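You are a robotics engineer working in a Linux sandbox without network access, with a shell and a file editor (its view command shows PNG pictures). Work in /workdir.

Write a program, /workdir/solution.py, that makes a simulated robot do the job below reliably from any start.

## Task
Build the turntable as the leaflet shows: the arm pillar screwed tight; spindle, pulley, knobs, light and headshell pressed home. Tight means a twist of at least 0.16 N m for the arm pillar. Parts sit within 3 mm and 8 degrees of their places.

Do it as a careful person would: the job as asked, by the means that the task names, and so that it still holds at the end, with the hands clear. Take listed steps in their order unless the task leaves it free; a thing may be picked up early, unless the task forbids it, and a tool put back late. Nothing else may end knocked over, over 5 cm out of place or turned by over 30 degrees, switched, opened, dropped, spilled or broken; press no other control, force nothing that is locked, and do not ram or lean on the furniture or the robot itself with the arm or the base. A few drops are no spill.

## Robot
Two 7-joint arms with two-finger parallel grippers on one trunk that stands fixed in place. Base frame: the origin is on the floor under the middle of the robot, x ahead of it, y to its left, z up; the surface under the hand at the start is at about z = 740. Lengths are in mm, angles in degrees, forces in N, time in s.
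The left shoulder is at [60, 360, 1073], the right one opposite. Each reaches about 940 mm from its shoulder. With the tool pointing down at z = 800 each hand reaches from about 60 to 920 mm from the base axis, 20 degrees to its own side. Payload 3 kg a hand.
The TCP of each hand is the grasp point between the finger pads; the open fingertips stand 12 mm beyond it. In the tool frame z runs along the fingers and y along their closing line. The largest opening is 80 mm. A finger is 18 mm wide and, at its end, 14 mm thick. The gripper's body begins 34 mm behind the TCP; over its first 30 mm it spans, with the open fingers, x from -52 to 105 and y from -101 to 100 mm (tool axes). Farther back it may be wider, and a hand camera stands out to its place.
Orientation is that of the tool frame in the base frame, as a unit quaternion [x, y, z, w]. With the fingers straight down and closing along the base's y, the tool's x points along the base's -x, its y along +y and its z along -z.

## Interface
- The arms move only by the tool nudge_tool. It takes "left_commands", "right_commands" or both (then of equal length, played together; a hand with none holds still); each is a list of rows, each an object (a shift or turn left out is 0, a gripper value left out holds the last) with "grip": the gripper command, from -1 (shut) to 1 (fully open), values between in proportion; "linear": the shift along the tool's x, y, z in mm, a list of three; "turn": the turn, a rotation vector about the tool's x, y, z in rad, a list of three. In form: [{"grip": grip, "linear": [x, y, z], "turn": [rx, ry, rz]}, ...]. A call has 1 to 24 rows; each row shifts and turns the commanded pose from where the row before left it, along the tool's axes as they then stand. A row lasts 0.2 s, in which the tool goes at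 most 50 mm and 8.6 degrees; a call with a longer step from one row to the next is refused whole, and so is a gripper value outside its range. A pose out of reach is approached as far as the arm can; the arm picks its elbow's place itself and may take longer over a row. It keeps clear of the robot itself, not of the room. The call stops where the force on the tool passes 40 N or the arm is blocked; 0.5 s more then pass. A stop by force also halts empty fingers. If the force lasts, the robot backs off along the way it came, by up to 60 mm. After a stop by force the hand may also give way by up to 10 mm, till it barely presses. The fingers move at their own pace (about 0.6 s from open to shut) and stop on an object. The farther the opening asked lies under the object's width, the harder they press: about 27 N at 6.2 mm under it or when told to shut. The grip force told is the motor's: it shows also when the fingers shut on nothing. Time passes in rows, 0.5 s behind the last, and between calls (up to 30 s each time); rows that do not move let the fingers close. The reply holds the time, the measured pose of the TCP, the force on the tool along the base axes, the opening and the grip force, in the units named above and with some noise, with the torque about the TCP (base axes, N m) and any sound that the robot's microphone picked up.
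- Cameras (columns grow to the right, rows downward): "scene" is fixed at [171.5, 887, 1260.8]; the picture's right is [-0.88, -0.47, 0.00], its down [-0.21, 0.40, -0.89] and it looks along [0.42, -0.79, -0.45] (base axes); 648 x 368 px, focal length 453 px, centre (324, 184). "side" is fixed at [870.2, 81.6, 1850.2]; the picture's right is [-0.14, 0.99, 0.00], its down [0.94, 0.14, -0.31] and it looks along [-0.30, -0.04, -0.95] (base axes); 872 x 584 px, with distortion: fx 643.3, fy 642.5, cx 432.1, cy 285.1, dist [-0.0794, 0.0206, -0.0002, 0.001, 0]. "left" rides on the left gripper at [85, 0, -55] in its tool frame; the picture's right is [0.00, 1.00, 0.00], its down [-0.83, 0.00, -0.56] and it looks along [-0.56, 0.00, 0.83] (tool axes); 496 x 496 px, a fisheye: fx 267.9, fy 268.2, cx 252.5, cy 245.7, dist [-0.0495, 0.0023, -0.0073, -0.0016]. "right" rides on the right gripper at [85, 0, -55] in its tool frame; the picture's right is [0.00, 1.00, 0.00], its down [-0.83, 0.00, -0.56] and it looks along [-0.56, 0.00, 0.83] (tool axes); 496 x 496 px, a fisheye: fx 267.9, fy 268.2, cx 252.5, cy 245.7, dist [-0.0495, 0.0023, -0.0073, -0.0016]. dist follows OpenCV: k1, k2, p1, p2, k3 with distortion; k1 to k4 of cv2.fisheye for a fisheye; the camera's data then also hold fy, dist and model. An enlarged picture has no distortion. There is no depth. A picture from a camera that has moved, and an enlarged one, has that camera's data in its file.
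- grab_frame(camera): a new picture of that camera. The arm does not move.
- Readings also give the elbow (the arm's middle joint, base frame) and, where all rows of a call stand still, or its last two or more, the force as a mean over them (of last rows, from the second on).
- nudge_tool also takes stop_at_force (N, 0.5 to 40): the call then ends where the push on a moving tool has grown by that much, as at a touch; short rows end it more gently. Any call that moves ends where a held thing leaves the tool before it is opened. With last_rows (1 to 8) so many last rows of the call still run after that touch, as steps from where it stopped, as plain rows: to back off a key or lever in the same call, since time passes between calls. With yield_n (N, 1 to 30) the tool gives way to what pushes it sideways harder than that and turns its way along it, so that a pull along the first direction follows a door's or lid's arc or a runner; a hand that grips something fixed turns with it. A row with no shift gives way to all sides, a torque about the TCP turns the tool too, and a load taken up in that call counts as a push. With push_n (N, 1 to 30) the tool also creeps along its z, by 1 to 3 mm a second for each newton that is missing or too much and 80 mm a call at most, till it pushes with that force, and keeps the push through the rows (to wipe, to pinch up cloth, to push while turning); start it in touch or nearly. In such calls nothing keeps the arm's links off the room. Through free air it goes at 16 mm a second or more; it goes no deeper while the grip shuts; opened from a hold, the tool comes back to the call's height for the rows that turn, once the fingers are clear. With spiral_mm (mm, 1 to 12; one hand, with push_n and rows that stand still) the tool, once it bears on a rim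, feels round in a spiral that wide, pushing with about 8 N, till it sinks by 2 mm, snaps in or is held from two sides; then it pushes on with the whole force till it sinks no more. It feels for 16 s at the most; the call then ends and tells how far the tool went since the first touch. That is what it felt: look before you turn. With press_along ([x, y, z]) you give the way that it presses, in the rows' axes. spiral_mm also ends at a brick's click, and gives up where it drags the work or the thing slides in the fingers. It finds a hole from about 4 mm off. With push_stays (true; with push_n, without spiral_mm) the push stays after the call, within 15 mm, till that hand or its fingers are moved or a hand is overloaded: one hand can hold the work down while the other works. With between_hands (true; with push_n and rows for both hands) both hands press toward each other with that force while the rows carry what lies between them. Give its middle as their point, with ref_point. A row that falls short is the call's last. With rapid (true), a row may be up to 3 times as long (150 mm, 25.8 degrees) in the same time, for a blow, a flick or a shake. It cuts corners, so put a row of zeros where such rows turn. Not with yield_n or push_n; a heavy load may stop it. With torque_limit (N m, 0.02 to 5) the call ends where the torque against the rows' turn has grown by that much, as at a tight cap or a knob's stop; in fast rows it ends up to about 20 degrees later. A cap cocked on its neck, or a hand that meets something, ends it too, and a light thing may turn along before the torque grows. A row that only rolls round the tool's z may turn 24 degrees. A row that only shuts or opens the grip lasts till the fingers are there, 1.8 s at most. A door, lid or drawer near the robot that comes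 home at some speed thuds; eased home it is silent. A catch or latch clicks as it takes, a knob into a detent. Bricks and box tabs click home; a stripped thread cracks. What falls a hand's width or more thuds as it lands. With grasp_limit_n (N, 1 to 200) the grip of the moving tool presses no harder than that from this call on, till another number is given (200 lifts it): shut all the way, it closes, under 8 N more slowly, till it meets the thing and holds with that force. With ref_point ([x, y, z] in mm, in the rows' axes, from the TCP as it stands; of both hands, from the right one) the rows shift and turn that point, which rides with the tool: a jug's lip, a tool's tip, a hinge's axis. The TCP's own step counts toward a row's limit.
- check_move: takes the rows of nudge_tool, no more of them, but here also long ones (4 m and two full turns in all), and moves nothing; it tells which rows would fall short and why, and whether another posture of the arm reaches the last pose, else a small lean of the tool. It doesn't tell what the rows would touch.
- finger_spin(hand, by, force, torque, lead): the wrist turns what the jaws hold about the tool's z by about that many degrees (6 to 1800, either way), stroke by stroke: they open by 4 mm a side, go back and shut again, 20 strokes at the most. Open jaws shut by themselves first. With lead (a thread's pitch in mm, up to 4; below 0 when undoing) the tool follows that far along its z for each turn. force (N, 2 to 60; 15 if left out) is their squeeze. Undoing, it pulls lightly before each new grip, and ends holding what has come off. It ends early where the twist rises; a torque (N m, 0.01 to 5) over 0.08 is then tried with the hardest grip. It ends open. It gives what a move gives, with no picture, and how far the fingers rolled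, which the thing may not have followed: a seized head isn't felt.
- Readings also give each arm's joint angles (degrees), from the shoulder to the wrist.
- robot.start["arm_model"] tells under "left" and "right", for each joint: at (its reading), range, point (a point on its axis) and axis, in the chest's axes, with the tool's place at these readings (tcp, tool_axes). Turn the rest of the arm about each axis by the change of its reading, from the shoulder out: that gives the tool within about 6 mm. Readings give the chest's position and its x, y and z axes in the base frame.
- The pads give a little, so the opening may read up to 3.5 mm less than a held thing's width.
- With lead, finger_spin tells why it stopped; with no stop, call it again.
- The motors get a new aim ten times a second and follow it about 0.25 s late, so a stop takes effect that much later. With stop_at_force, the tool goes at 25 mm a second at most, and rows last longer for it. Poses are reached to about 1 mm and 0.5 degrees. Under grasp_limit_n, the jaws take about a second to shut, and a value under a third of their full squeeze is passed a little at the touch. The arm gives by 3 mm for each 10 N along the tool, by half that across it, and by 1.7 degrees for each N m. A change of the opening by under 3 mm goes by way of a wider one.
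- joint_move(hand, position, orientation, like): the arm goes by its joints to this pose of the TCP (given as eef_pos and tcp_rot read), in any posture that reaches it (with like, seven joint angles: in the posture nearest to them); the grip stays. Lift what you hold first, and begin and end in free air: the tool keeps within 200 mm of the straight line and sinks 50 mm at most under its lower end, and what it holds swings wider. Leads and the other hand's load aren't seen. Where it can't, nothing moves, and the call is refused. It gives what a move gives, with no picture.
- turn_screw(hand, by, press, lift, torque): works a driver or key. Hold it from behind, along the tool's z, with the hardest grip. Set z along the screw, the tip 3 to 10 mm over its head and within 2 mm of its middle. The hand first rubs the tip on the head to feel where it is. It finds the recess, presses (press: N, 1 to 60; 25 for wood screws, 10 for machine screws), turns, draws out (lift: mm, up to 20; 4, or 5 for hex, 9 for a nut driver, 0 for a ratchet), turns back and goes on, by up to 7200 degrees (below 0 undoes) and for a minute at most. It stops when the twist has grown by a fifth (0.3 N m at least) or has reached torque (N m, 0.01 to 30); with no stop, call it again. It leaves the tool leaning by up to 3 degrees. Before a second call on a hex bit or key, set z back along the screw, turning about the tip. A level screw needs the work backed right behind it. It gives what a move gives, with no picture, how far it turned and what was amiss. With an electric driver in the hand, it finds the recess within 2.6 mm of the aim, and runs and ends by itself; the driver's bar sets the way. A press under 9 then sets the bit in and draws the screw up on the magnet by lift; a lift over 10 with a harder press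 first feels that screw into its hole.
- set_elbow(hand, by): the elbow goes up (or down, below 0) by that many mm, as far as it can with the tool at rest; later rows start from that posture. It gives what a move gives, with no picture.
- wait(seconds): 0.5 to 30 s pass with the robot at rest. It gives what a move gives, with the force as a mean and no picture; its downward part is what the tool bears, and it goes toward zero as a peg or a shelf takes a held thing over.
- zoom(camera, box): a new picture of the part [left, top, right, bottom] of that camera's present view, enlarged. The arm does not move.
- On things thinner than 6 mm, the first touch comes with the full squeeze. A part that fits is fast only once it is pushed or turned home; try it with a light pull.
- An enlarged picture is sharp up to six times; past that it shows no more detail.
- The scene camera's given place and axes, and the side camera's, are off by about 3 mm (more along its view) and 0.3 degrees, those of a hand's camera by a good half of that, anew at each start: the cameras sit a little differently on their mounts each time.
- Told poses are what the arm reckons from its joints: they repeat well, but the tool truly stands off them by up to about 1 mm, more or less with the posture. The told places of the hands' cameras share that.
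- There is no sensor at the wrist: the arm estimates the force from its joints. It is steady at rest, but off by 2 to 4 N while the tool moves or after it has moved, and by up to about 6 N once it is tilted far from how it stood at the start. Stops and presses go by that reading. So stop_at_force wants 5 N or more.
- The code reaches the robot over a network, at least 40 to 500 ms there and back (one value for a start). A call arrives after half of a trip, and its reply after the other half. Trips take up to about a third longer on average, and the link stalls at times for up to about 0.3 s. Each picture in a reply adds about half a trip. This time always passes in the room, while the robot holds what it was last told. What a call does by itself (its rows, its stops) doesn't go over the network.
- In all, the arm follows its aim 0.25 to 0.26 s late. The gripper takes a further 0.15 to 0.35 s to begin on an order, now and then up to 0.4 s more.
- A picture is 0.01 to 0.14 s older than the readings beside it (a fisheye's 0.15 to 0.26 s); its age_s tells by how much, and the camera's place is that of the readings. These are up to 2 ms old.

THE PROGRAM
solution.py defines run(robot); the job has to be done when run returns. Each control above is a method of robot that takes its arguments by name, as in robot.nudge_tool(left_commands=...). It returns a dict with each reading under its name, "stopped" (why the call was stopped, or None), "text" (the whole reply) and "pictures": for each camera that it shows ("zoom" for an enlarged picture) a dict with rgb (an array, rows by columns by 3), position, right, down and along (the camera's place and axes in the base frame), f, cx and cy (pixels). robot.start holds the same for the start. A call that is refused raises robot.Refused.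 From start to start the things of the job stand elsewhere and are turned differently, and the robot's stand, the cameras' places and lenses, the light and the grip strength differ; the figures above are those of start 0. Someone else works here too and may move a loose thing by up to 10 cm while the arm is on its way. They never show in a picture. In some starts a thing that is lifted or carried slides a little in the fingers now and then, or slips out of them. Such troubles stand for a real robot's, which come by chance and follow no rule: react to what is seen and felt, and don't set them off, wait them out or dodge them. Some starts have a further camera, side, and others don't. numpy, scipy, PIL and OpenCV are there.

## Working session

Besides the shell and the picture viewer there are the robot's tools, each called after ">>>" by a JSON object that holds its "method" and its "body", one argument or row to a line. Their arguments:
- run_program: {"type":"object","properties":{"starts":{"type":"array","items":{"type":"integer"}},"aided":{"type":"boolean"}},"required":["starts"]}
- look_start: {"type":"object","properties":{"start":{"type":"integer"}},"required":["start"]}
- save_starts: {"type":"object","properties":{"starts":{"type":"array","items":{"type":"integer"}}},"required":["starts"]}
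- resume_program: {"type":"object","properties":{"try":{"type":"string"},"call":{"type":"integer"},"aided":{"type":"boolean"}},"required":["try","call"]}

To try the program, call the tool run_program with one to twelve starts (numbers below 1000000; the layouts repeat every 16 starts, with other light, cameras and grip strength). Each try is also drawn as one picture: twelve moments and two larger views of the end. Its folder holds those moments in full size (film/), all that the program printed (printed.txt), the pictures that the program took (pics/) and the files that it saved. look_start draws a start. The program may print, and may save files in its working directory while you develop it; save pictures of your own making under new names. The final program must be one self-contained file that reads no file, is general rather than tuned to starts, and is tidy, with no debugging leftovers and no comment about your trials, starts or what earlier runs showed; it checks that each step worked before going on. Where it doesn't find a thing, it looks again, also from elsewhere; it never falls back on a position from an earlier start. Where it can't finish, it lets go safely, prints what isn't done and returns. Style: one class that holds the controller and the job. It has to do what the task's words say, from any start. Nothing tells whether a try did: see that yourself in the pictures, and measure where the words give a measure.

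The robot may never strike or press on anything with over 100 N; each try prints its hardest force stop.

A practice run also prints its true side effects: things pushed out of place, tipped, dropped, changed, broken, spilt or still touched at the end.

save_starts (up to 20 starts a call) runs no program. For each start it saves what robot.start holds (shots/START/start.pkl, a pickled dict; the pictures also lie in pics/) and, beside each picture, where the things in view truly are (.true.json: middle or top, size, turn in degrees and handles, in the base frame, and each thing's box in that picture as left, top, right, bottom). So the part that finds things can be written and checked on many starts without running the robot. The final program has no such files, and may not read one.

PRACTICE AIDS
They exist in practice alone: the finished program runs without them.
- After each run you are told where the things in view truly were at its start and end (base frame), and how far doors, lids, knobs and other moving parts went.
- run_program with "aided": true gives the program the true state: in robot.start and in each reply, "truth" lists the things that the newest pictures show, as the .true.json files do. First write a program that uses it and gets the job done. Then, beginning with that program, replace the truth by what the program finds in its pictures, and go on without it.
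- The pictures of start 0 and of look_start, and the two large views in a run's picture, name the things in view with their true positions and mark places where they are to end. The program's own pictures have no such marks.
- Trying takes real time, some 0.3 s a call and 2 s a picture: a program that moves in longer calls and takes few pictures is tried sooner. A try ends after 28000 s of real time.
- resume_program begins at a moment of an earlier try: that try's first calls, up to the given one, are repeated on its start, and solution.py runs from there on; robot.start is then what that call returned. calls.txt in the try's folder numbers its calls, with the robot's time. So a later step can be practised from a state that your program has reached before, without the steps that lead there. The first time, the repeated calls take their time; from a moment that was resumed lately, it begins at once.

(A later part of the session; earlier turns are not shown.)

View /workdir/pics/m1.png

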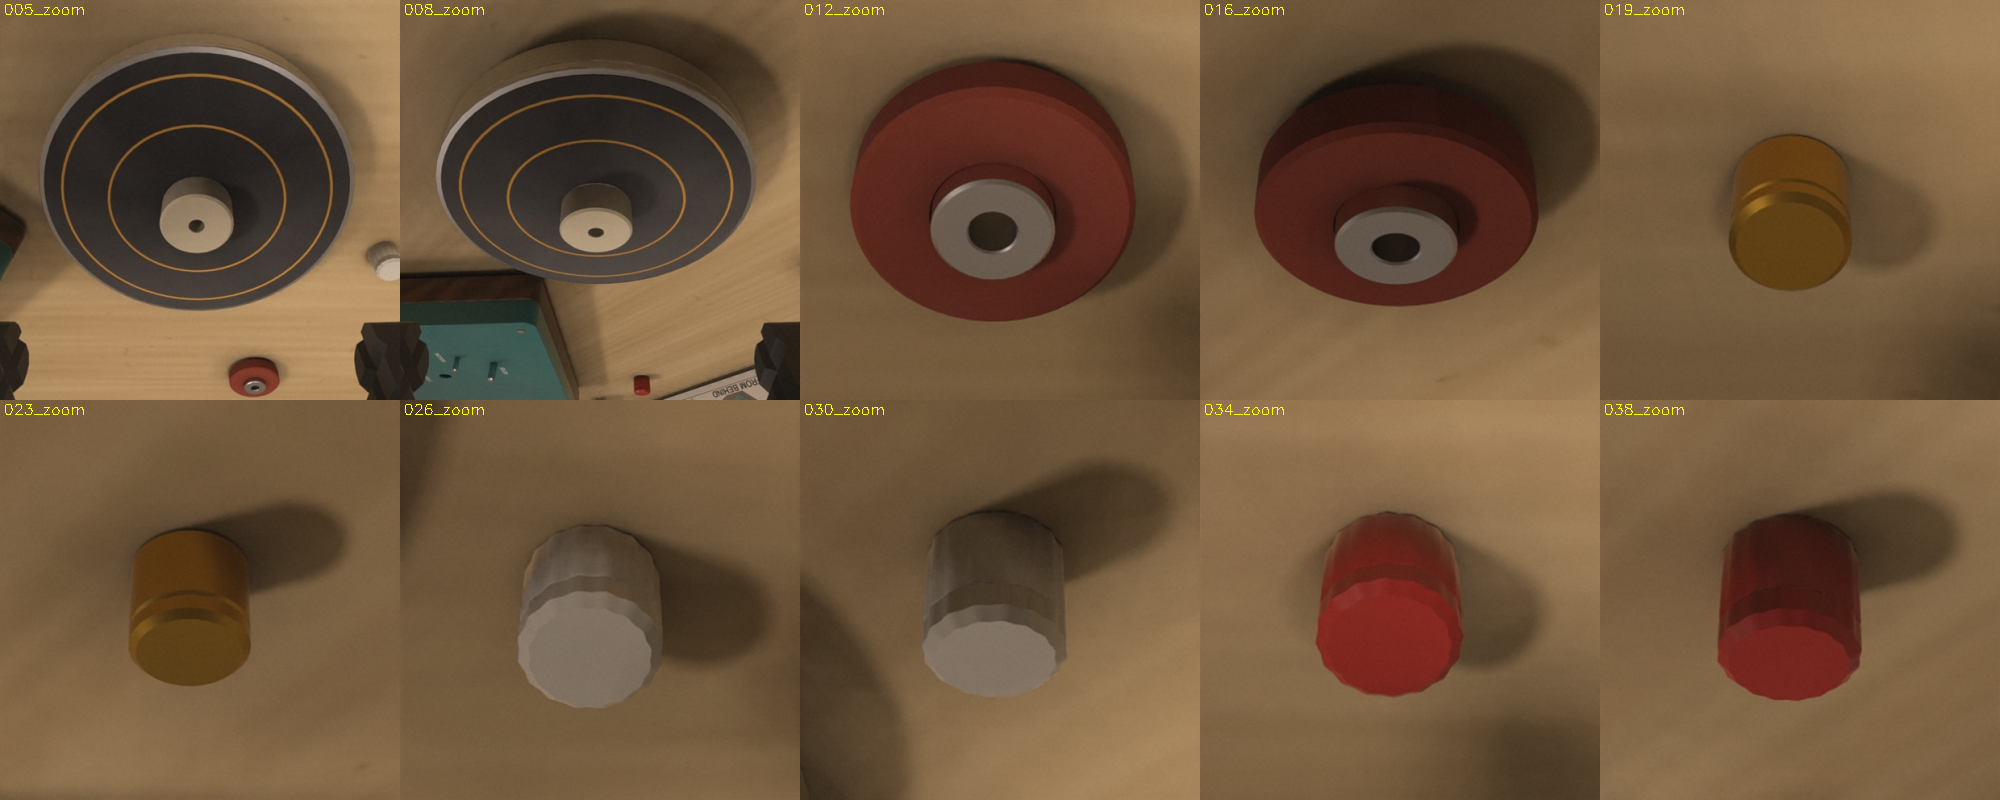

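View /workdir/pics/m2.png

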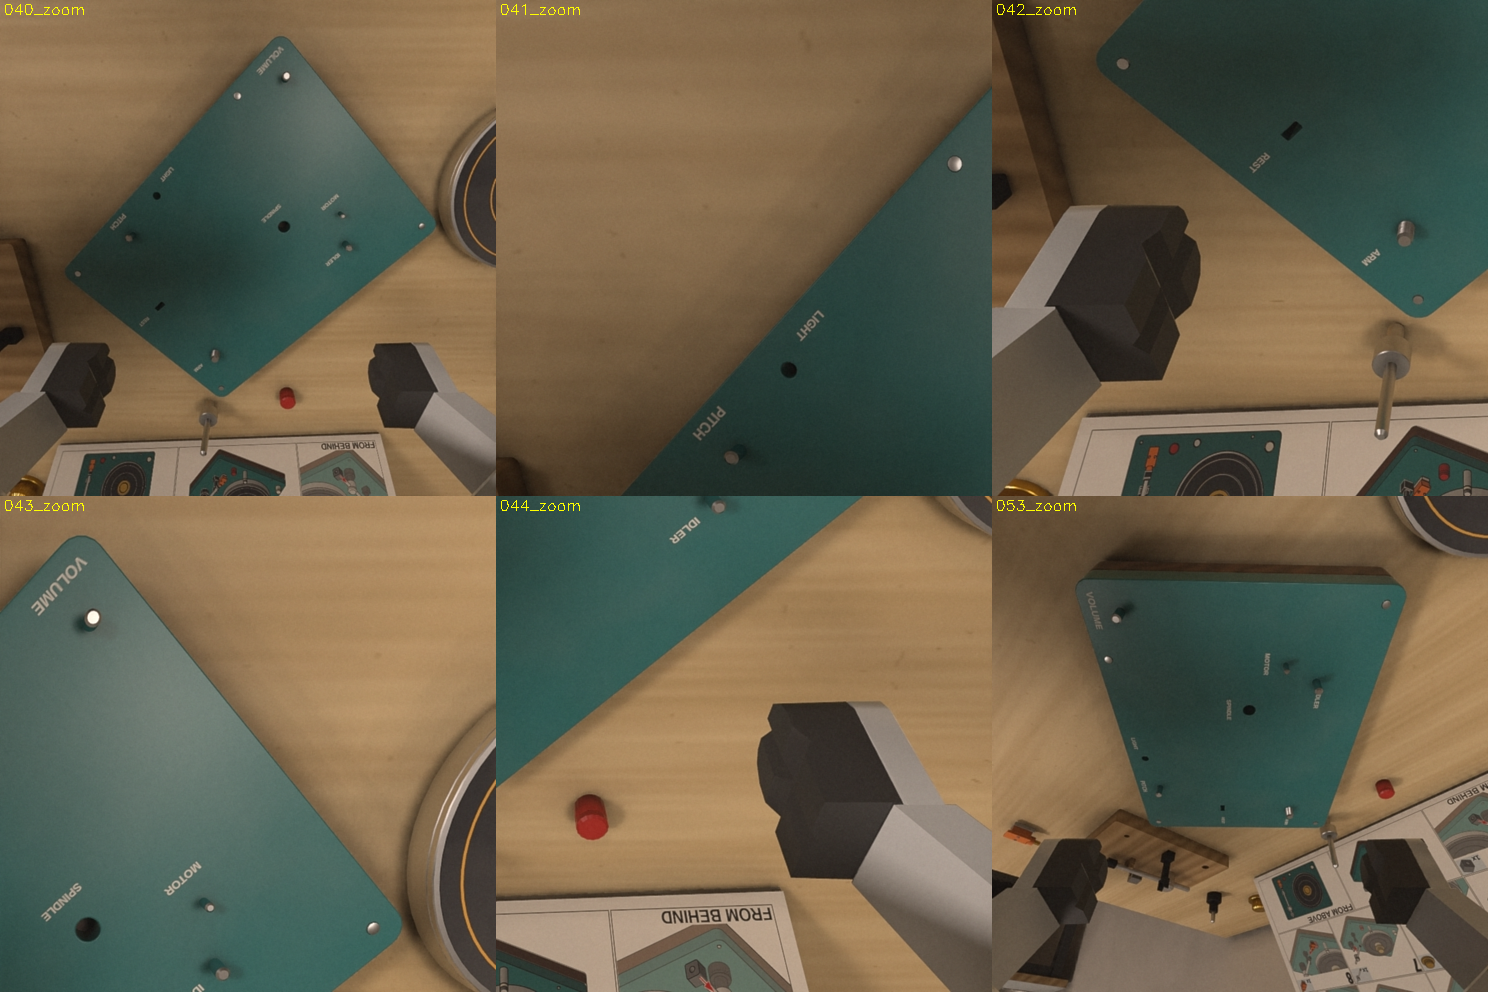

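```bash
cd /workdir; cat > dev/geo.py <<'E'
import json,cv2,numpy as np
def load(f):
    f=f[:-4] if f.endswith('.png') else f
    c=json.load(open(f+'.json')); c['rgb']=cv2.imread(f+'.png')[...,::-1].copy()
    for k in('position','right','down','along'): c[k]=np.array(c[k],float)
    return c
def proj(c,P):
    d=np.asarray(P,float)-c['position']; x=d@c['right'];y=d@c['down'];z=d@c['along']
    x=x/z;y=y/z
    if c.get('model')=='fisheye':
        r=np.hypot(x,y)+1e-12;t=np.arctan(r);k=c['dist'];s=t*(1+k[0]*t**2+k[1]*t**4+k[2]*t**6+k[3]*t**8)/r;x=x*s;y=y*s
    elif c.get('model')=='radial':
        k=c['dist'];r2=x*x+y*y;s=1+k[0]*r2+k[1]*r2**2;x=x*s;y=y*s
    return np.stack([c['f']*x+c['cx'],c.get('fy',c['f'])*y+c['cy']],-1)
def ray(c,u,v):
    d=c['along']+c['right']*(u-c['cx'])/c['f']+c['down']*(v-c['cy'])/c['f'];return d/np.linalg.norm(d)
def tri(obs):
    A=np.zeros((3,3));b=np.zeros(3)
    for c,u,v in obs:
        d=ray(c,u,v);M=np.eye(3)-np.outer(d,d);A+=M;b+=M@c['position']
    return np.linalg.solve(A,b)
def ortho(c,o,ex,ey,x0,x1,y0,y1,s,grid=0):
    """rectified view on plane o+x*ex+y*ey, y up"""
    X,Y=np.meshgrid(np.arange(x0,x1,1/s),np.arange(y1,y0,-1/s))
    P=np.asarray(o,float)+X[...,None]*np.asarray(ex,float)+Y[...,None]*np.asarray(ey,float)
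    uv=proj(c,P).astype(np.float32)
    im=cv2.remap(c['rgb'],uv[...,0],uv[...,1],cv2.INTER_CUBIC)
    if grid:
        o2=im.copy()
        for x in np.arange(np.ceil(x0/grid)*grid,x1,grid):
            u=int(round((x-x0)*s));cv2.line(o2,(u,0),(u,im.shape[0]),(0,255,255),1);cv2.putText(im,f'{x:.0f}',(u+1,10),0,.35,(255,255,0));cv2.putText(o2,f'{x:.0f}',(u+1,10),0,.35,(255,255,0))
        for y in np.arange(np.ceil(y0/grid)*grid,y1,grid):
            v=int(round((y1-y)*s));cv2.line(o2,(0,v),(im.shape[1],v),(0,255,255),1);cv2.putText(im,f'{y:.0f}',(0,v-1),0,.35,(255,255,0));cv2.putText(o2,f'{y:.0f}',(0,v-1),0,.35,(255,255,0))
        im=cv2.addWeighted(im,.75,o2,.25,0)
    return im
def save(f,im): cv2.imwrite(f,np.ascontiguousarray(im[...,::-1]))
E
cat > /tmp/a.py <<'E'
import sys; sys.path.insert(0,'dev')
from geo import *
a=np.radians(-46);ex=[np.cos(a),np.sin(a),0];ey=[-np.sin(a),np.cos(a),0]
cs=[load(f'runs/005_start0/pics/{n}_zoom') for n in('040','047','053')]
for z in range(770,790,2):
    ims=[ortho(c,[535,93,z],ex,ey,-150,150,-115,115,2).astype(float)[...,1] for c in cs]
    ims=[i-cv2.GaussianBlur(i,(0,0),4) for i in ims]
    ims=[i[30:-30,30:-30] for i in ims]
    print(z,[round(np.corrcoef(ims[i].ravel(),ims[j].ravel())[0,1],2) for i,j in((0,1),(0,2),(1,2))])
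save('pics/m1.png',ortho(cs[0],[535,93,782],ex,ey,-150,150,-115,115,4,10))
E
python3 /tmp/a.py
```

```text
770 [np.float64(0.01), np.float64(-0.03), np.float64(-0.04)]
772 [np.float64(-0.0), np.float64(-0.03), np.float64(-0.06)]
774 [np.float64(-0.05), np.float64(-0.03), np.float64(-0.03)]
776 [np.float64(-0.11), np.float64(0.01), np.float64(-0.01)]
778 [np.float64(-0.1), np.float64(0.05), np.float64(0.03)]
780 [np.float64(-0.04), np.float64(0.09), np.float64(0.09)]
782 [np.float64(0.06), np.float64(0.23), np.float64(0.18)]
784 [np.float64(0.18), np.float64(0.29), np.float64(0.23)]
786 [np.float64(0.11), np.float64(0.2), np.float64(0.23)]
788 [np.float64(0.02), np.float64(0.1), np.float64(0.12)]
```

View /workdir/pics/m1.png

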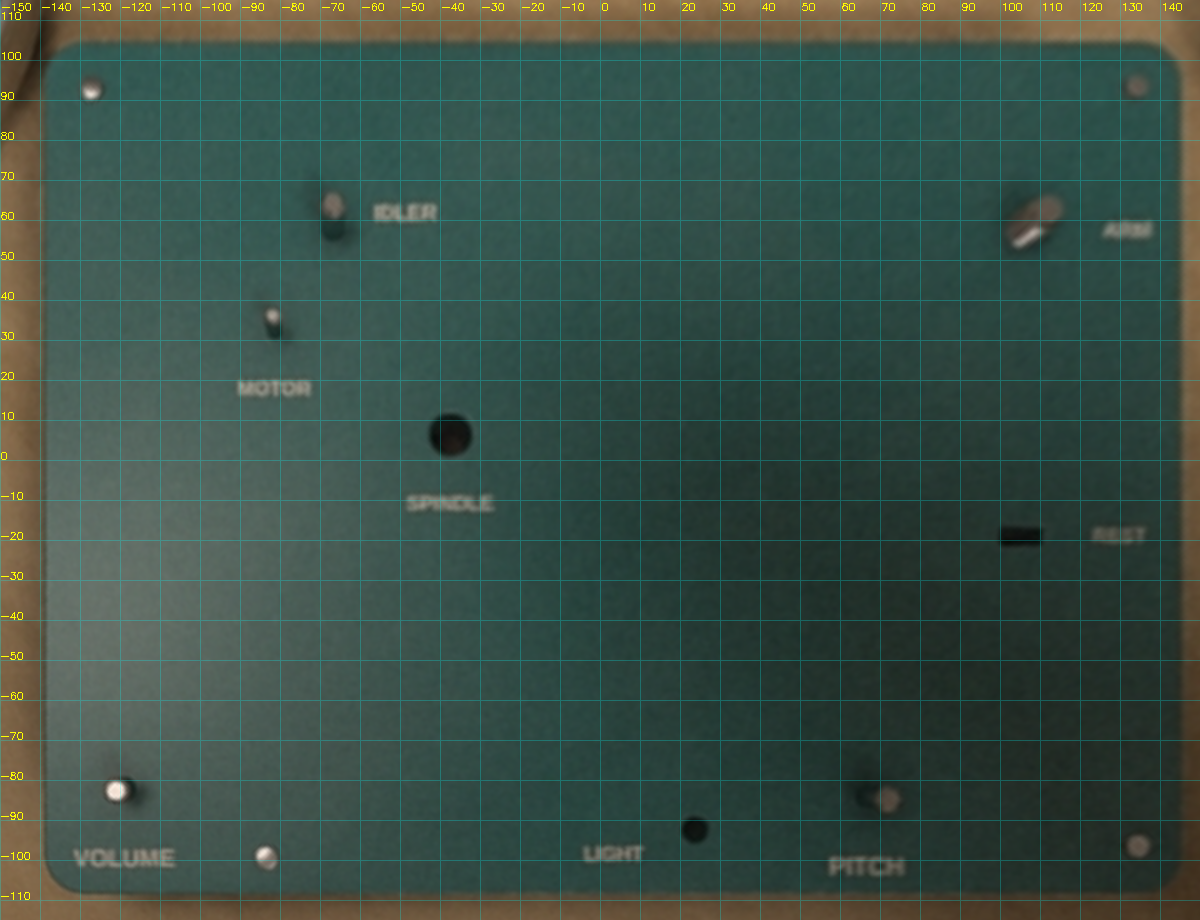

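```bash
cd /workdir; cat > /tmp/reach.py <<'E'
import pickle,numpy as np
T=pickle.load(open('truth16.pkl','rb'))
def margin(p,side,tilt):
    S=np.array([60,360*side,1073.]);d=p-S;u=np.array([d[0],d[1],0]);u/=np.linalg.norm(u)
    t=np.radians(tilt);z=u*np.sin(t)+[0,0,-np.cos(t)]
    v=p-207*z-S;h=v@z;rho=np.linalg.norm(v-h*z)
    return 719.4-np.hypot(rho-88,h)
def need(p,side,m=4):
    for t in range(0,70,2):
        if margin(np.array(p,float),side,t)>m:return t
    return None
F={'spindle':(-40,8,835),'motor pulley':(-83,33,800),'idler wheel':(-68,58,800),'volume knob':(-120,-80,800),'pitch knob':(63,-82,800),'stylus light':(21,-90,815),'arm rest':(102,-17,815),'arm pillar':(102,58,800),'platter':(-40,8,835),'record weight':(-40,8,850),'tonearm':(102,40,835),'headshell':(102,-75,830),'counterweight':(102,85,830)}
Z={'spindle':803,'motor pulley':753,'idler wheel':753,'volume knob':753,'pitch knob':753,'stylus light':785,'arm rest':800,'arm pillar':770,'platter':775,'record weight':757,'tonearm':778,'headshell':757,'counterweight':755}
for s,t in T.items():
    pl=t['turntable plinth'];a=np.radians(pl['yaw']);R=np.array([[np.cos(a),-np.sin(a)],[np.sin(a),np.cos(a)]])
    o=[]
    for n,f in F.items():
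        p=list(t[n]['centre'][:2])+[Z[n]];q=list(R@f[:2]+pl['centre'][:2])+[f[2]]
        L=(need(p,1),need(q,1));Rr=(need(p,-1),need(q,-1))
        if L!=(0,0) and Rr!=(0,0): o.append(f'{n} L{L} R{Rr}'.replace('None','-').replace(', ',','))
    print(s,'; '.join(o))
print([(s,T[s]['spindle']) for s in T if T[s]['spindle']['tilt']])
print([margin(np.array([921,-85,z]),-1,t) for z in(805,815) for t in(40,45,50,55)])
E
python3 /tmp/reach.py
```

```text
0 record weight L(-,0) R(22,0)
1 idler wheel L(6,0) R(-,0); pitch knob L(12,0) R(-,0)
2 
3 
4 spindle L(-,0) R(-,0); volume knob L(2,0) R(-,32); stylus light L(6,0) R(0,14)
5 idler wheel L(20,0) R(-,0); arm pillar L(-,0) R(0,12); counterweight L(4,0) R(0,16)
6 volume knob L(20,0) R(-,2)
7 idler wheel L(6,0) R(-,4)
8 
9 record weight L(-,0) R(44,0)
10 
11 
12 spindle L(-,0) R(14,0); arm pillar L(36,0) R(0,6); record weight L(-,0) R(20,0); counterweight L(-,0) R(0,10)
13 spindle L(-,0) R(24,0); volume knob L(26,6) R(-,14)
14 
15 record weight L(-,0) R(4,0)
[(2, {'name': 'spindle', 'centre': [748.0, -127.0, 780.0], 'size': [22.0, 22.0, 72.0], 'yaw': 179.0, 'tilt': 3, 'foot_top_z': [743.0, 816.0], 'box': [56, 282, 78, 315]})]
[np.float64(-3.303167083732319), np.float64(0.24720993789514978), np.float64(1.573652511153682), np.float64(0.6537560835544127), np.float64(-1.07205741397172), np.float64(2.738539062317159), np.float64(4.328277979480617), np.float64(3.670259111343398)]
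```

```bash
cd /workdir; cat > dev/base.py <<'E'
import math, time, pickle
import numpy as np, cv2
from scipy.spatial.transform import Rotation as Rot
CAM=np.array([85.,0,-55]); ALONG=np.array([-.5625,0,.8268])
def down(yaw, tilt=0):
    return Rot.from_euler('z',yaw,degrees=True).as_matrix()@Rot.from_euler('y',-tilt,degrees=True).as_matrix()@np.diag([-1.,1,-1])
class Dev:
    def __init__(s,robot):
        s.r=robot; s.last=robot.start; s.n=0; s.t0=time.time(); s.log=[]
        s.truth={t['name']:t for t in robot.start.get('truth',[])}
        s.cmd={h:s.pose(h) for h in('left','right')}
    def call(s,name,**k):
        r=getattr(s.r,name)(**k); s.n+=1
        if 'left_eef_pos' in r: s.last=r
        if r.get('stopped'): print('  stopped',name,r['stopped'])
        for t in r.get('truth',[]) or []: s.truth[t['name']]=t
        return r
    def extra(s,r):
        return {k:v for k,v in r.items() if not k.startswith(('left_','right_','chest','left j','right j')) and k not in('text','truth','pictures','stopped','time')}
    def pose(s,h):
        return np.array(s.last[h+'_eef_pos'],float), Rot.from_quat(s.last[h+'_tcp_rot']).as_matrix()
    def rows(s,h,p,R,step=45,ang=8):
        p0,R0=s.cmd[h]; rv=Rot.from_matrix(R0.T@R).as_rotvec()
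        n=max(1,math.ceil(np.linalg.norm(p-p0)/step),math.ceil(np.degrees(np.linalg.norm(rv))/ang))
        out=[]
        for i in range(n):
            Ri=R0@Rot.from_rotvec(rv*i/n).as_matrix()
            out.append({'linear':list(map(float,Ri.T@(p-p0)/n)),'turn':list(map(float,rv/n))})
        return out
    def show(s,h,tag,r=None):
        q,Q=s.pose(h)
        print(f'{s.n} {tag}',h,q,'F',s.last[h+'_ft_force'],'M',s.last[h+'_moment'],'w',s.last[h+'_grip_width'],s.last[h+'_gripper_force'],s.extra(r) if r else '')
    def move(s,h,p,R=None,grip=None,step=45,quiet=False,**k):
        p=np.array(p,float)
        if R is None: R=s.cmd[h][1]
        rows=s.rows(h,p,R,step)
        if grip is not None: rows[0]['grip']=grip
        for i in range(0,len(rows),24):
            r=s.call('nudge_tool',**{h+'_commands':rows[i:i+24]},**k)
        q,Q=s.pose(h); ang=np.degrees(Rot.from_matrix(Q.T@R).magnitude())
        s.cmd[h]=(p,R) if np.linalg.norm(q-p)<2 and ang<1.5 and not r.get('stopped') else (q,Q if ang>1.5 else R)
        if not quiet: print(f'{s.n} move',h,np.round(p,1),'err',np.round(q-p,1),round(ang,2),'F',s.last[h+'_ft_force'],'w',s.last[h+'_grip_width'],np.round(s.last[h+'_joint angles']),s.extra(r) or '')
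        return r
    def view(s,h,tgt,yaw,dist,tilt=0):
        R=down(yaw,tilt); p=np.array(tgt,float)-R@(ALONG*dist+CAM)
        return p,R
    def zoom(s,h,half=60,c=(252.5,245.7)):
        return s.call('zoom',camera=h,box=[int(c[0]-half),int(c[1]-half),int(c[0]+half),int(c[1]+half)])
    def snap(s,h,P,rad,tag=''):
        p,R=s.pose(h); d=R.T@(np.array(P,float)-p)-CAM
        x,y,z=d[1],d@[-.8268,0,-.5625],d@ALONG
        th=math.atan2(math.hypot(x,y),z); k=268*th*(1-.0495*th*th)/max(math.hypot(x,y),1e-9)
        u,v=252.5+k*x,245.7+k*y; half=max(30,268*rad/np.linalg.norm(d))
        r=s.call('zoom',camera=h,box=[max(0,int(u-half)),max(0,int(v-half)),min(496,int(u+half)),min(496,int(v+half))])
        pic=dict(r['pictures']['zoom']); pic.update(tag=tag,hand=h,tcp=p,R=R,width=s.last[h+'_grip_width'],joints=s.last[h+'_joint angles'])
        s.log.append(pic); return pic
    def dump(s): pickle.dump(s.log,open('log.pkl','wb'))
E
cat > dev/t3.py <<'E'
def run(robot):
    d=Dev(robot)
    # gripper portraits
    d.move('right',[560,-130,1000],down(0))
    d.move('left',[560,130,1040],down(0))
    d.move('left',[560,130,1040],down(-90,56))
    d.snap('left',[560,-130,1070],170,'hand_y'); d.snap('left',[560,-130,1010],45,'hand_y')
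    d.move('right',[560,-130,1000],down(-88))
    d.snap('left',[560,-130,1070],170,'hand_x'); d.snap('left',[560,-130,1010],60,'hand_x')
    for g in (0,-1):
        d.call('nudge_tool',right_commands=[{'grip':g}]); d.show('right','g')
        d.snap('left',[560,-130,1010],45,'hand_x')
    d.move('right',[560,-130,1000],down(-45),grip=1)
    d.snap('left',[560,-130,1010],55,'hand_45')
    d.move('right',[450,-450,1100],down(0))
    d.move('left',[560,130,1000],down(0))
    h='left'
    for g in (1,0,-0.6,-1,1):
        d.call('nudge_tool',left_commands=[{'grip':g}]); d.show(h,'g')
        p,R=d.pose(h); d.snap(h,p,12+d.last['left_grip_width']/2+10,'fingers')
    a=np.radians(-46);M=np.array([[np.cos(a),-np.sin(a),0],[np.sin(a),np.cos(a),0],[0,0,1]])
    F={'spindle':(-40,8),'motor':(-83,33),'idler':(-68,58),'volume':(-120,-80),'pitch':(63,-82),'light':(21,-90),'rest':(102,-17),'arm':(102,58),'s1':(-128,93),'s2':(128,93),'s3':(128,-93),'s4':(-85,-97)}
    c=np.array([535,93,784.])
    for yaw,tilt in ((0,0),(-90,0),(-170,0),(70,0)):
        p,R=d.view(h,c,yaw,250,tilt)
        d.move(h,p,R)
        d.snap(h,c,170,'plinth')
        for n,f in F.items(): d.snap(h,c+M@[f[0],f[1],3],20,n)
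    d.dump()
E
cat dev/base.py dev/t3.py > solution.py
```

```text
(no output)
```

>>> {"method": "run_program", "body": {
  "starts": [0]
}}

```text
start 0: the program ran to its end; ended at 64 s after 82 calls; force stops 0; side effects: none; picture: runs/006_start0/film.png
truly, at the start (base frame, mm): turntable plinth middle [535.0, 93.0, 769.0], turned -46.0 degrees; idler wheel middle [664.0, 411.0, 747.0], turned 103.0 degrees; platter middle [484.0, 367.0, 760.0], turned 1.0 degrees; record weight middle [902.0, -217.0, 751.0], turned -22.0 degrees; arm rest middle [636.0, -158.0, 781.0], turned -88.0 degrees; tonearm middle [648.0, -218.0, 773.0], turned -88.0 degrees; counterweight middle [653.0, -279.0, 751.0], turned -81.0 degrees; spindle middle [753.0, 46.0, 776.0], turned -27.0 degrees; motor pulley middle [821.0, 356.0, 748.0], turned 66.0 degrees; arm pillar middle [822.0, -265.0, 766.0], turned -86.0 degrees; headshell middle [468.0, -278.0, 750.0], turned -92.0 degrees; stylus light middle [377.0, -266.0, 765.0], turned 149.0 degrees; volume knob middle [535.0, 486.0, 749.0], turned 21.0 degrees; pitch knob middle [739.0, 141.0, 749.0], turned -165.0 degrees; turntable parts holder middle [638.0, -188.0, 757.0], turned -88.0 degrees
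truly, at the end (base frame, mm): turntable plinth middle [535.0, 93.0, 769.0], turned -46.0 degrees; idler wheel middle [664.0, 411.0, 747.0], turned 103.0 degrees; platter middle [484.0, 367.0, 760.0], turned 1.0 degrees; record weight middle [902.0, -217.0, 751.0], turned -22.0 degrees; arm rest middle [636.0, -158.0, 781.0], turned -88.0 degrees; tonearm middle [648.0, -218.0, 773.0], turned -88.0 degrees; counterweight middle [653.0, -279.0, 751.0], turned -81.0 degrees; spindle middle [753.0, 46.0, 776.0], turned -27.0 degrees; motor pulley middle [821.0, 356.0, 748.0], turned 66.0 degrees; arm pillar middle [822.0, -265.0, 766.0], turned -86.0 degrees; headshell middle [468.0, -278.0, 750.0], turned -92.0 degrees; stylus light middle [377.0, -266.0, 765.0], turned 149.0 degrees; volume knob middle [535.0, 486.0, 749.0], turned 21.0 degrees; pitch knob middle [739.0, 141.0, 749.0], turned -165.0 degrees; turntable parts holder middle [638.0, -188.0, 757.0], turned -88.0 degrees; leaflet middle [906.0, 58.0, 873.0], turned -88.0 degrees
1 move right [ 560. -130. 1000.] err [-0.3 -0.1  0.3] 0.26 F [-0.3, -0.2, 0.5] w 79.9 [ 15.   5.  10. 123.  -1.  52.  26.] 
2 move left [ 560.  130. 1040.] err [ 0.4 -0.3 -0.2] 0.16 F [1.7, 0.0, 0.9] w 79.9 [ 19.   2.   6. 120.  -0.  57.  25.] 
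3 move left [ 560.  130. 1040.] err [0.  0.2 0.9] 0.26 F [-0.9, 0.9, 1.4] w 79.9 [  18.    2.   -7.  130.   69.   61. -122.] 
6 move right [ 560. -130. 1000.] err [-0.4  0.  -0.1] 0.41 F [-0.6, 0.0, 0.9] w 79.9 [ 18.   5.   7. 123.  -1.  52. 114.] 
9 g right [ 559.7 -130.2  999.9] F [0.0, 0.2, 0.8] M [-0.04, 0.02, -0.1] w 40.0 0.0 
11 g right [ 559.7 -130.2  999.9] F [-0.2, 0.2, 1.0] M [-0.04, -0.02, -0.1] w 0.0 20.9 
13 move right [ 560. -130. 1000.] err [-0.4 -0.2 -0.2] 0.35 F [-0.3, 1.6, -0.5] w 79.9 [ 16.   5.   9. 123.  -1.  52.  70.] 
15 move right [ 450. -450. 1100.] err [-1.2 -0.2  0. ] 0.34 F [0.7, 2.7, -0.6] w 79.9 [  4. -28. -15. 142.  -8.  66.  -6.] 
16 move left [ 560.  130. 1000.] err [ 0.7 -0.6  0.2] 0.34 F [2.1, 0.3, 0.8] w 79.9 [ 22.   5.   3. 123.  -1.  52.  25.] 
17 g left [ 560.   129.7 1000. ] F [1.8, -0.5, 1.0] M [0.1, 0.09, -0.02] w 79.9 0.0 
19 g left [ 560.   129.7 1000. ] F [2.0, -0.8, 0.7] M [0.13, 0.12, -0.01] w 40.0 0.0 
21 g left [ 560.   129.7 1000. ] F [1.9, -0.7, 0.9] M [0.13, 0.09, -0.02] w 15.9 0.0 
23 g left [ 560.   129.7 1000. ] F [1.6, -0.4, 0.8] M [0.11, 0.07, 0.0] w 0.0 21.4 
25 g left [ 560.   129.7 1000. ] F [1.5, -0.6, 0.9] M [0.11, 0.05, 0.0] w 79.9 0.0 
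27 move left [479.4  93.  935.7] err [-0.5 -0.8  0.1] 0.26 F [0.9, -1.8, 1.2] w 79.9 [ 26.   3.   7. 137.  -0.  40.  33.] 
41 move left [535.  148.6 935.7] err [ 0.1 -0.4  0.6] 0.23 F [1.1, -1.5, 1.2] w 79.9 [ 16.   7.   8. 132.  -1.  42. -65.] 
55 move left [589.8 102.7 935.7] err [ 0.6 -0.8  0.3] 0.35 F [0.0, 0.4, 1.5] w 79.9 [  13.   17.   13.  118.   -5.   46. -141.] 
69 move left [516.   40.7 935.7] err [ 0.2 -0.5  0.4] 0.4 F [1.1, 1.8, 1.5] w 79.9 [ -36.   99.  103.  118.  -92.  105. -209.]
```

```bash
cd /workdir; ls runs/006_start0; cat > /tmp/a.py <<'E'
import sys,pickle; sys.path.insert(0,'dev')
from geo import *
L=pickle.load(open('runs/006_start0/log.pkl','rb'))
def pad(i,w=600,h=600):
    c=np.zeros((h,w,3),np.uint8);c[:i.shape[0],:i.shape[1]]=i[:h,:w];return c
def o(c,ex,r,s,g,zc):
    return pad(ortho(c,[560,-130,1000],ex,[0,0,1],-r,r,zc-r,zc+r,s,g))
ims=[o(L[0],[-1,0,0],150,2,20,80),o(L[1],[-1,0,0],40,7.5,5,15),o(L[2],[-1,0,0],150,2,20,80),o(L[3],[-1,0,0],60,5,5,15),o(L[5],[-1,0,0],40,7.5,5,15),pad(L[6]['rgb'][::-1,::-1])]
save('pics/m1.png',np.vstack([np.hstack(ims[:3]),np.hstack(ims[3:])]))
save('pics/m2.png',np.hstack([pad(L[i]['rgb'],496,496) for i in (7,8,9,10)]))
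E
python3 /tmp/a.py
```

```text
calls.txt
film
film.png
log.pkl
pics
printed.txt
solution.py
```

View /workdir/pics/m1.png

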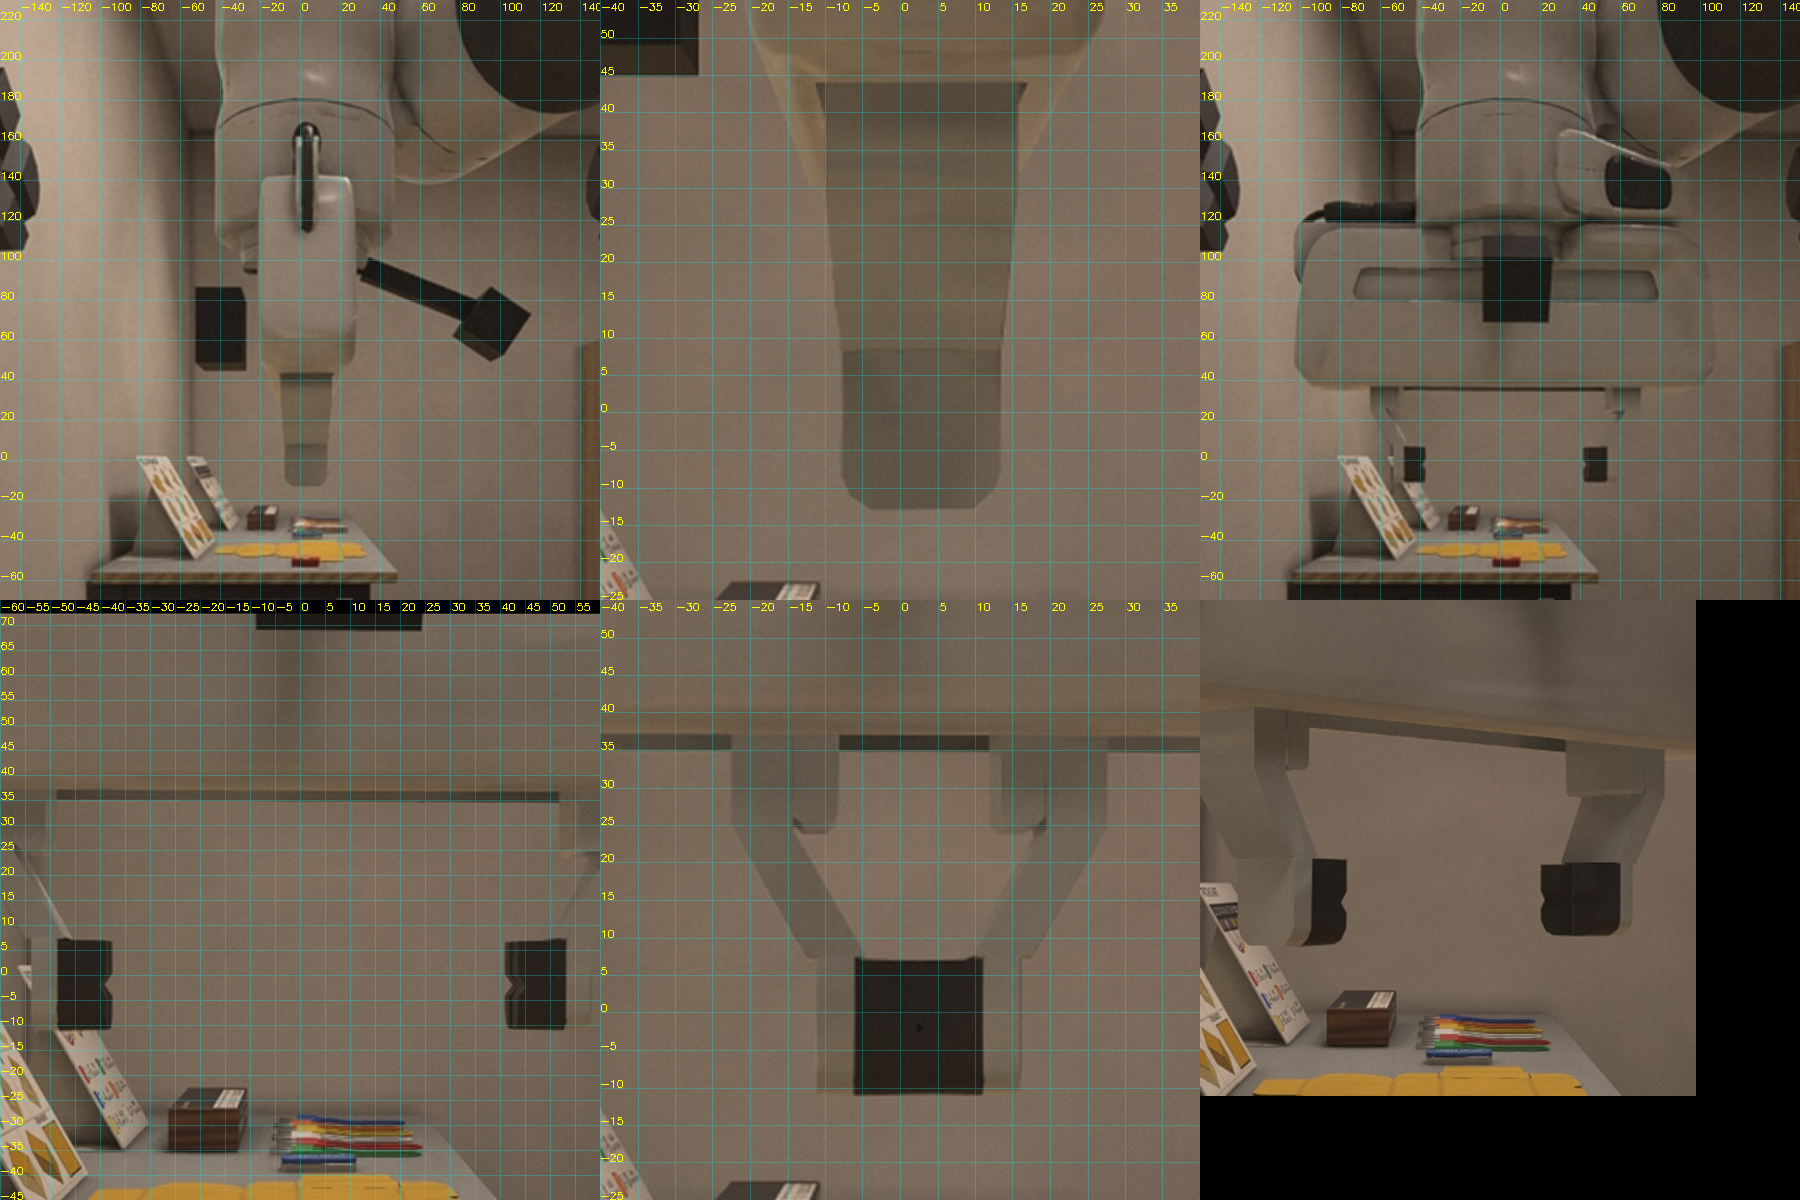

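View /workdir/pics/m2.png

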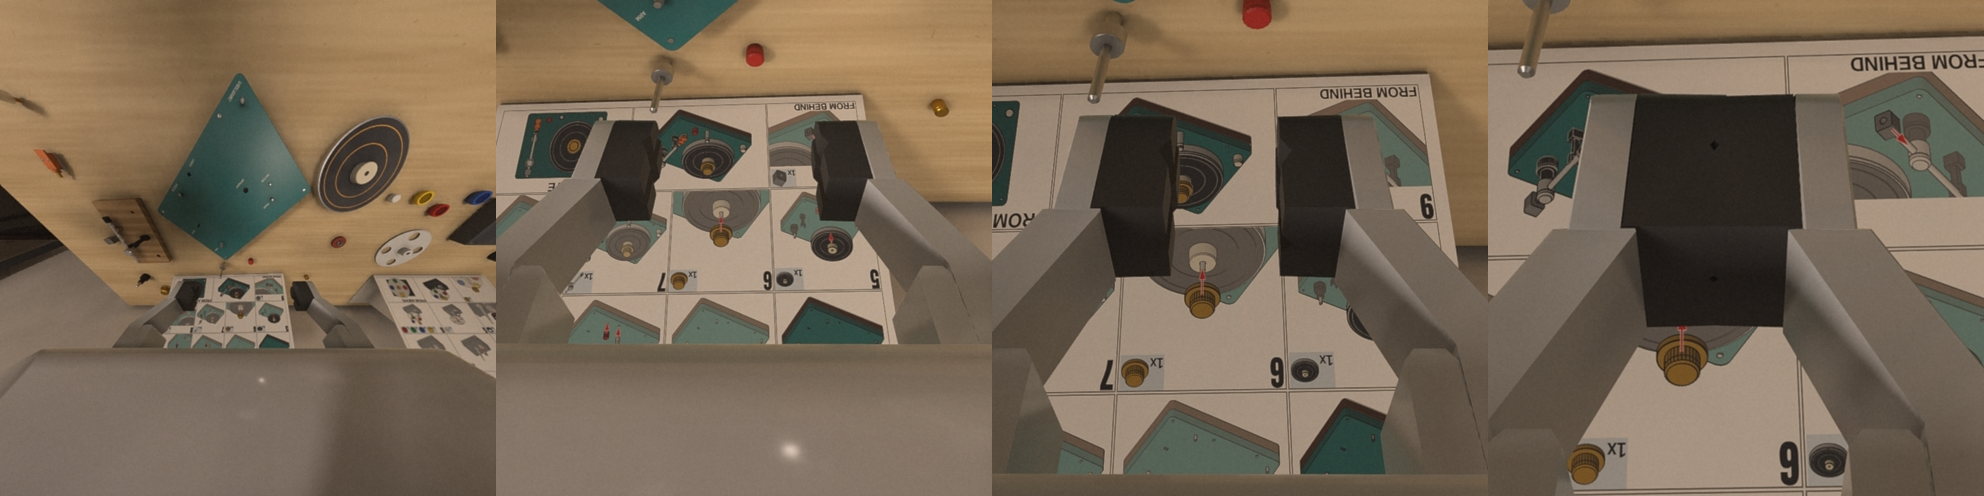

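```bash
cd /workdir; cat > /tmp/a.py <<'E'
import sys,pickle; sys.path.insert(0,'dev')
from geo import *
L=pickle.load(open('runs/006_start0/log.pkl','rb'))
rows=[]
for n in ('spindle','motor','idler','volume','pitch','light','rest','arm'):
    rows.append(np.vstack([cv2.resize(c['rgb'],(240,240),interpolation=cv2.INTER_AREA) for c in L if c['tag']==n]))
save('pics/m1.png',np.hstack(rows))
E
python3 /tmp/a.py
```

```text
(no output)
```

View /workdir/pics/m1.png

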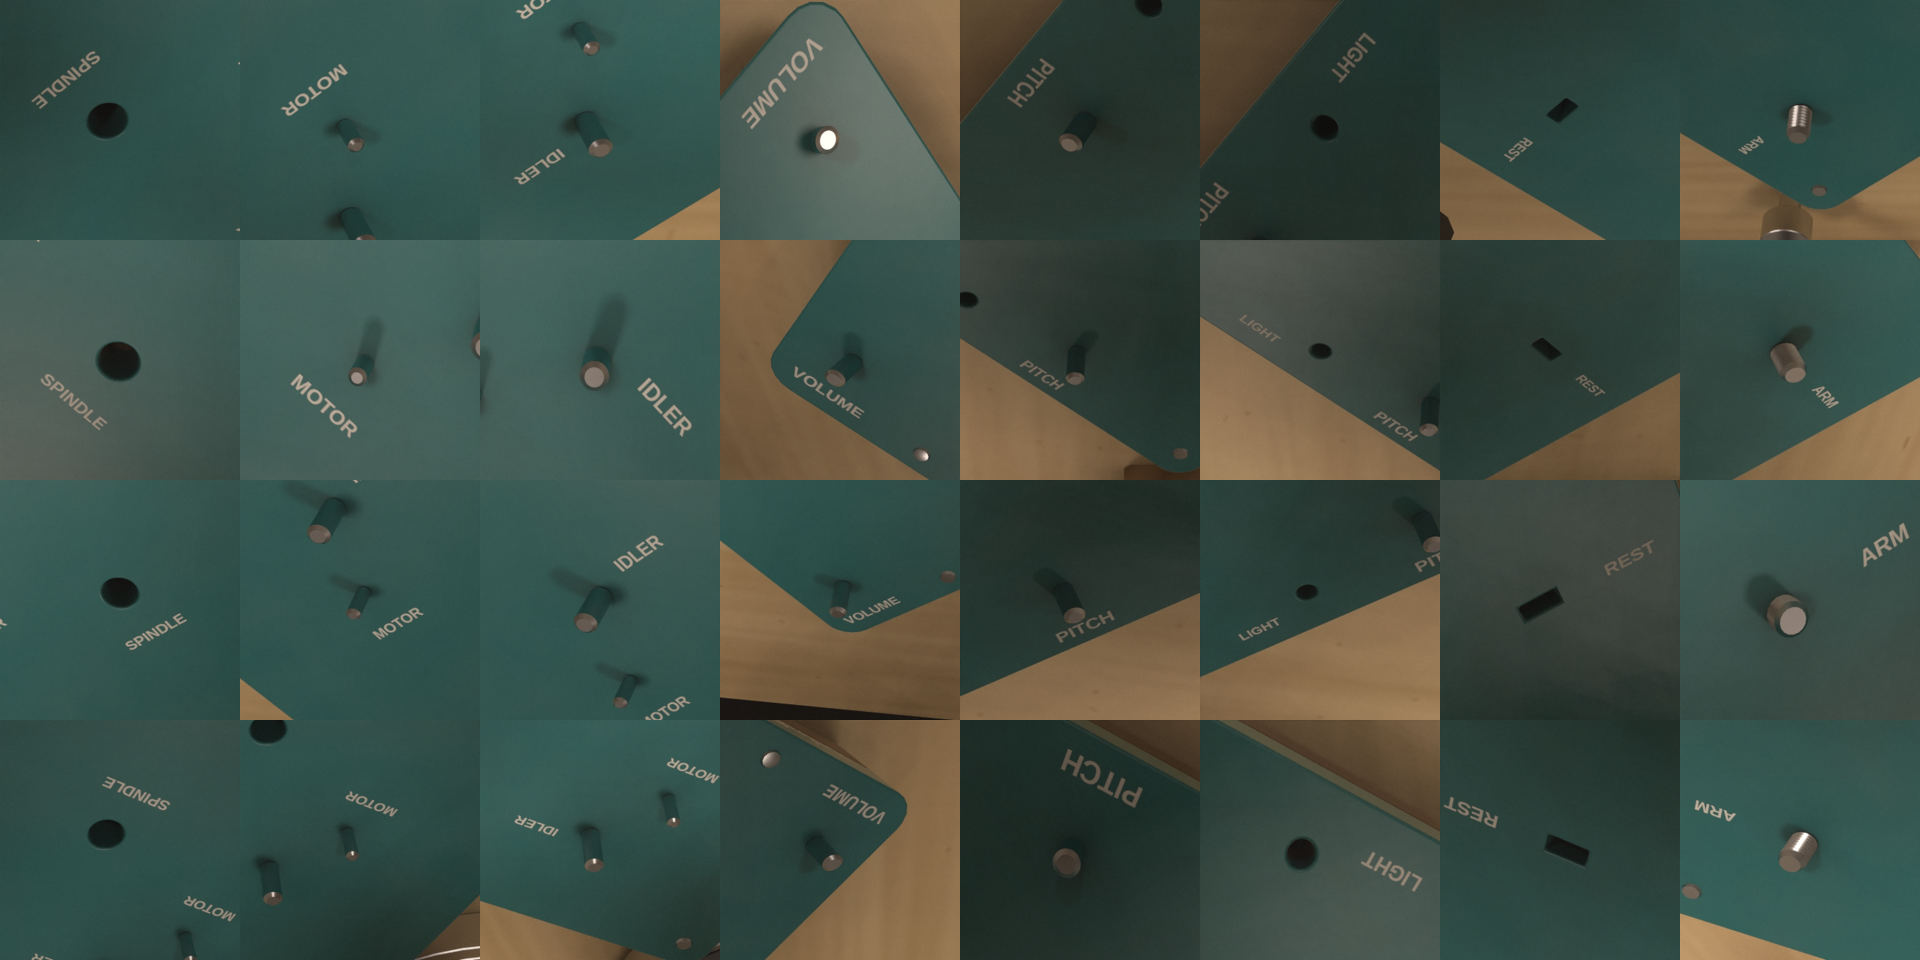

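```bash
cd /workdir; cat > dev/t4.py <<'E'
def run(robot):
    d=Dev(robot)
    T=dict(d.truth)
    jobs={'left':[('motor pulley',753,0),('idler wheel',753,0),('pitch knob',753,0),('platter',774,0)],
          'right':[('stylus light',783,0),('record weight',757,0),('spindle',798,0),('arm pillar',770,0),('counterweight',754,1),('headshell',757,1),('arm rest',795,1),('tonearm',780,1)]}
    for h,sg,o in(('left',1,'right'),('right',-1,'left')):
        d.move(h,[560,300*sg,1050],down(0))
        d.move(o,[560,-300*sg,1050],down(0))
        d.move(o,[560,-150*sg,1030],down(90*sg,56))
        for n,z,ori in jobs[h]:
            c=np.array(T[n]['centre'],float); yaw=T[n]['yaw']+90 if ori else 0
            if n=='tonearm': c[:2]+=41*np.array([np.cos(np.radians(yaw)),np.sin(np.radians(yaw))])
            print('==',n)
            R=down(yaw); g=[c[0],c[1],z]
            d.move(h,[c[0],c[1],900],R,grip=0.4,quiet=True)
            d.move(h,[c[0],c[1],z+70],R,quiet=True); d.snap(h,c,40 if n not in('platter','tonearm') else 100,n+':table')
            d.move(h,g,R,step=15)
            r=d.call('nudge_tool',**{h+'_commands':[{'grip':-1}]}); d.show(h,'shut',r)
            d.move(h,[c[0],c[1],900],R,step=25,quiet=True)
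            S=np.array([560,110*sg,1020.]); mid=S+[0,0,c[2]-z]; rad=max(T[n]['size'])*.55+3
            d.move(h,S,down(-88*sg if n not in('tonearm','headshell','counterweight') else 0))
            d.snap(h,mid,rad,n+':own')
            d.move(o,[560,-110*sg,mid[2]+40],quiet=True); d.snap(o,mid,rad,n+':side')
            d.move(o,[560,-70*sg,mid[2]-75],quiet=True); d.snap(o,mid,rad,n+':below')
            d.move(o,[560,-110*sg,mid[2]+40],quiet=True)
            if ori:
                d.move(h,S,down(-88*sg if n in('tonearm','headshell','counterweight') else 0)); d.snap(o,mid,rad,n+':side2')
            d.move(o,[560,-150*sg,1030],quiet=True)
            d.move(h,[c[0],c[1],900],R,quiet=True)
            if n=='tonearm': break
            d.move(h,[c[0],c[1],z+15],R,quiet=True)
            d.move(h,g,R,step=5,stop_at_force=8)
            r=d.call('nudge_tool',**{h+'_commands':[{'grip':0.4}]})
            d.move(h,[c[0],c[1],900],R,step=25,quiet=True)
        d.move(o,[560,-300*sg,1050],down(0))
    d.dump()
E
cat dev/base.py dev/t4.py > solution.py
```

```text
(no output)
```

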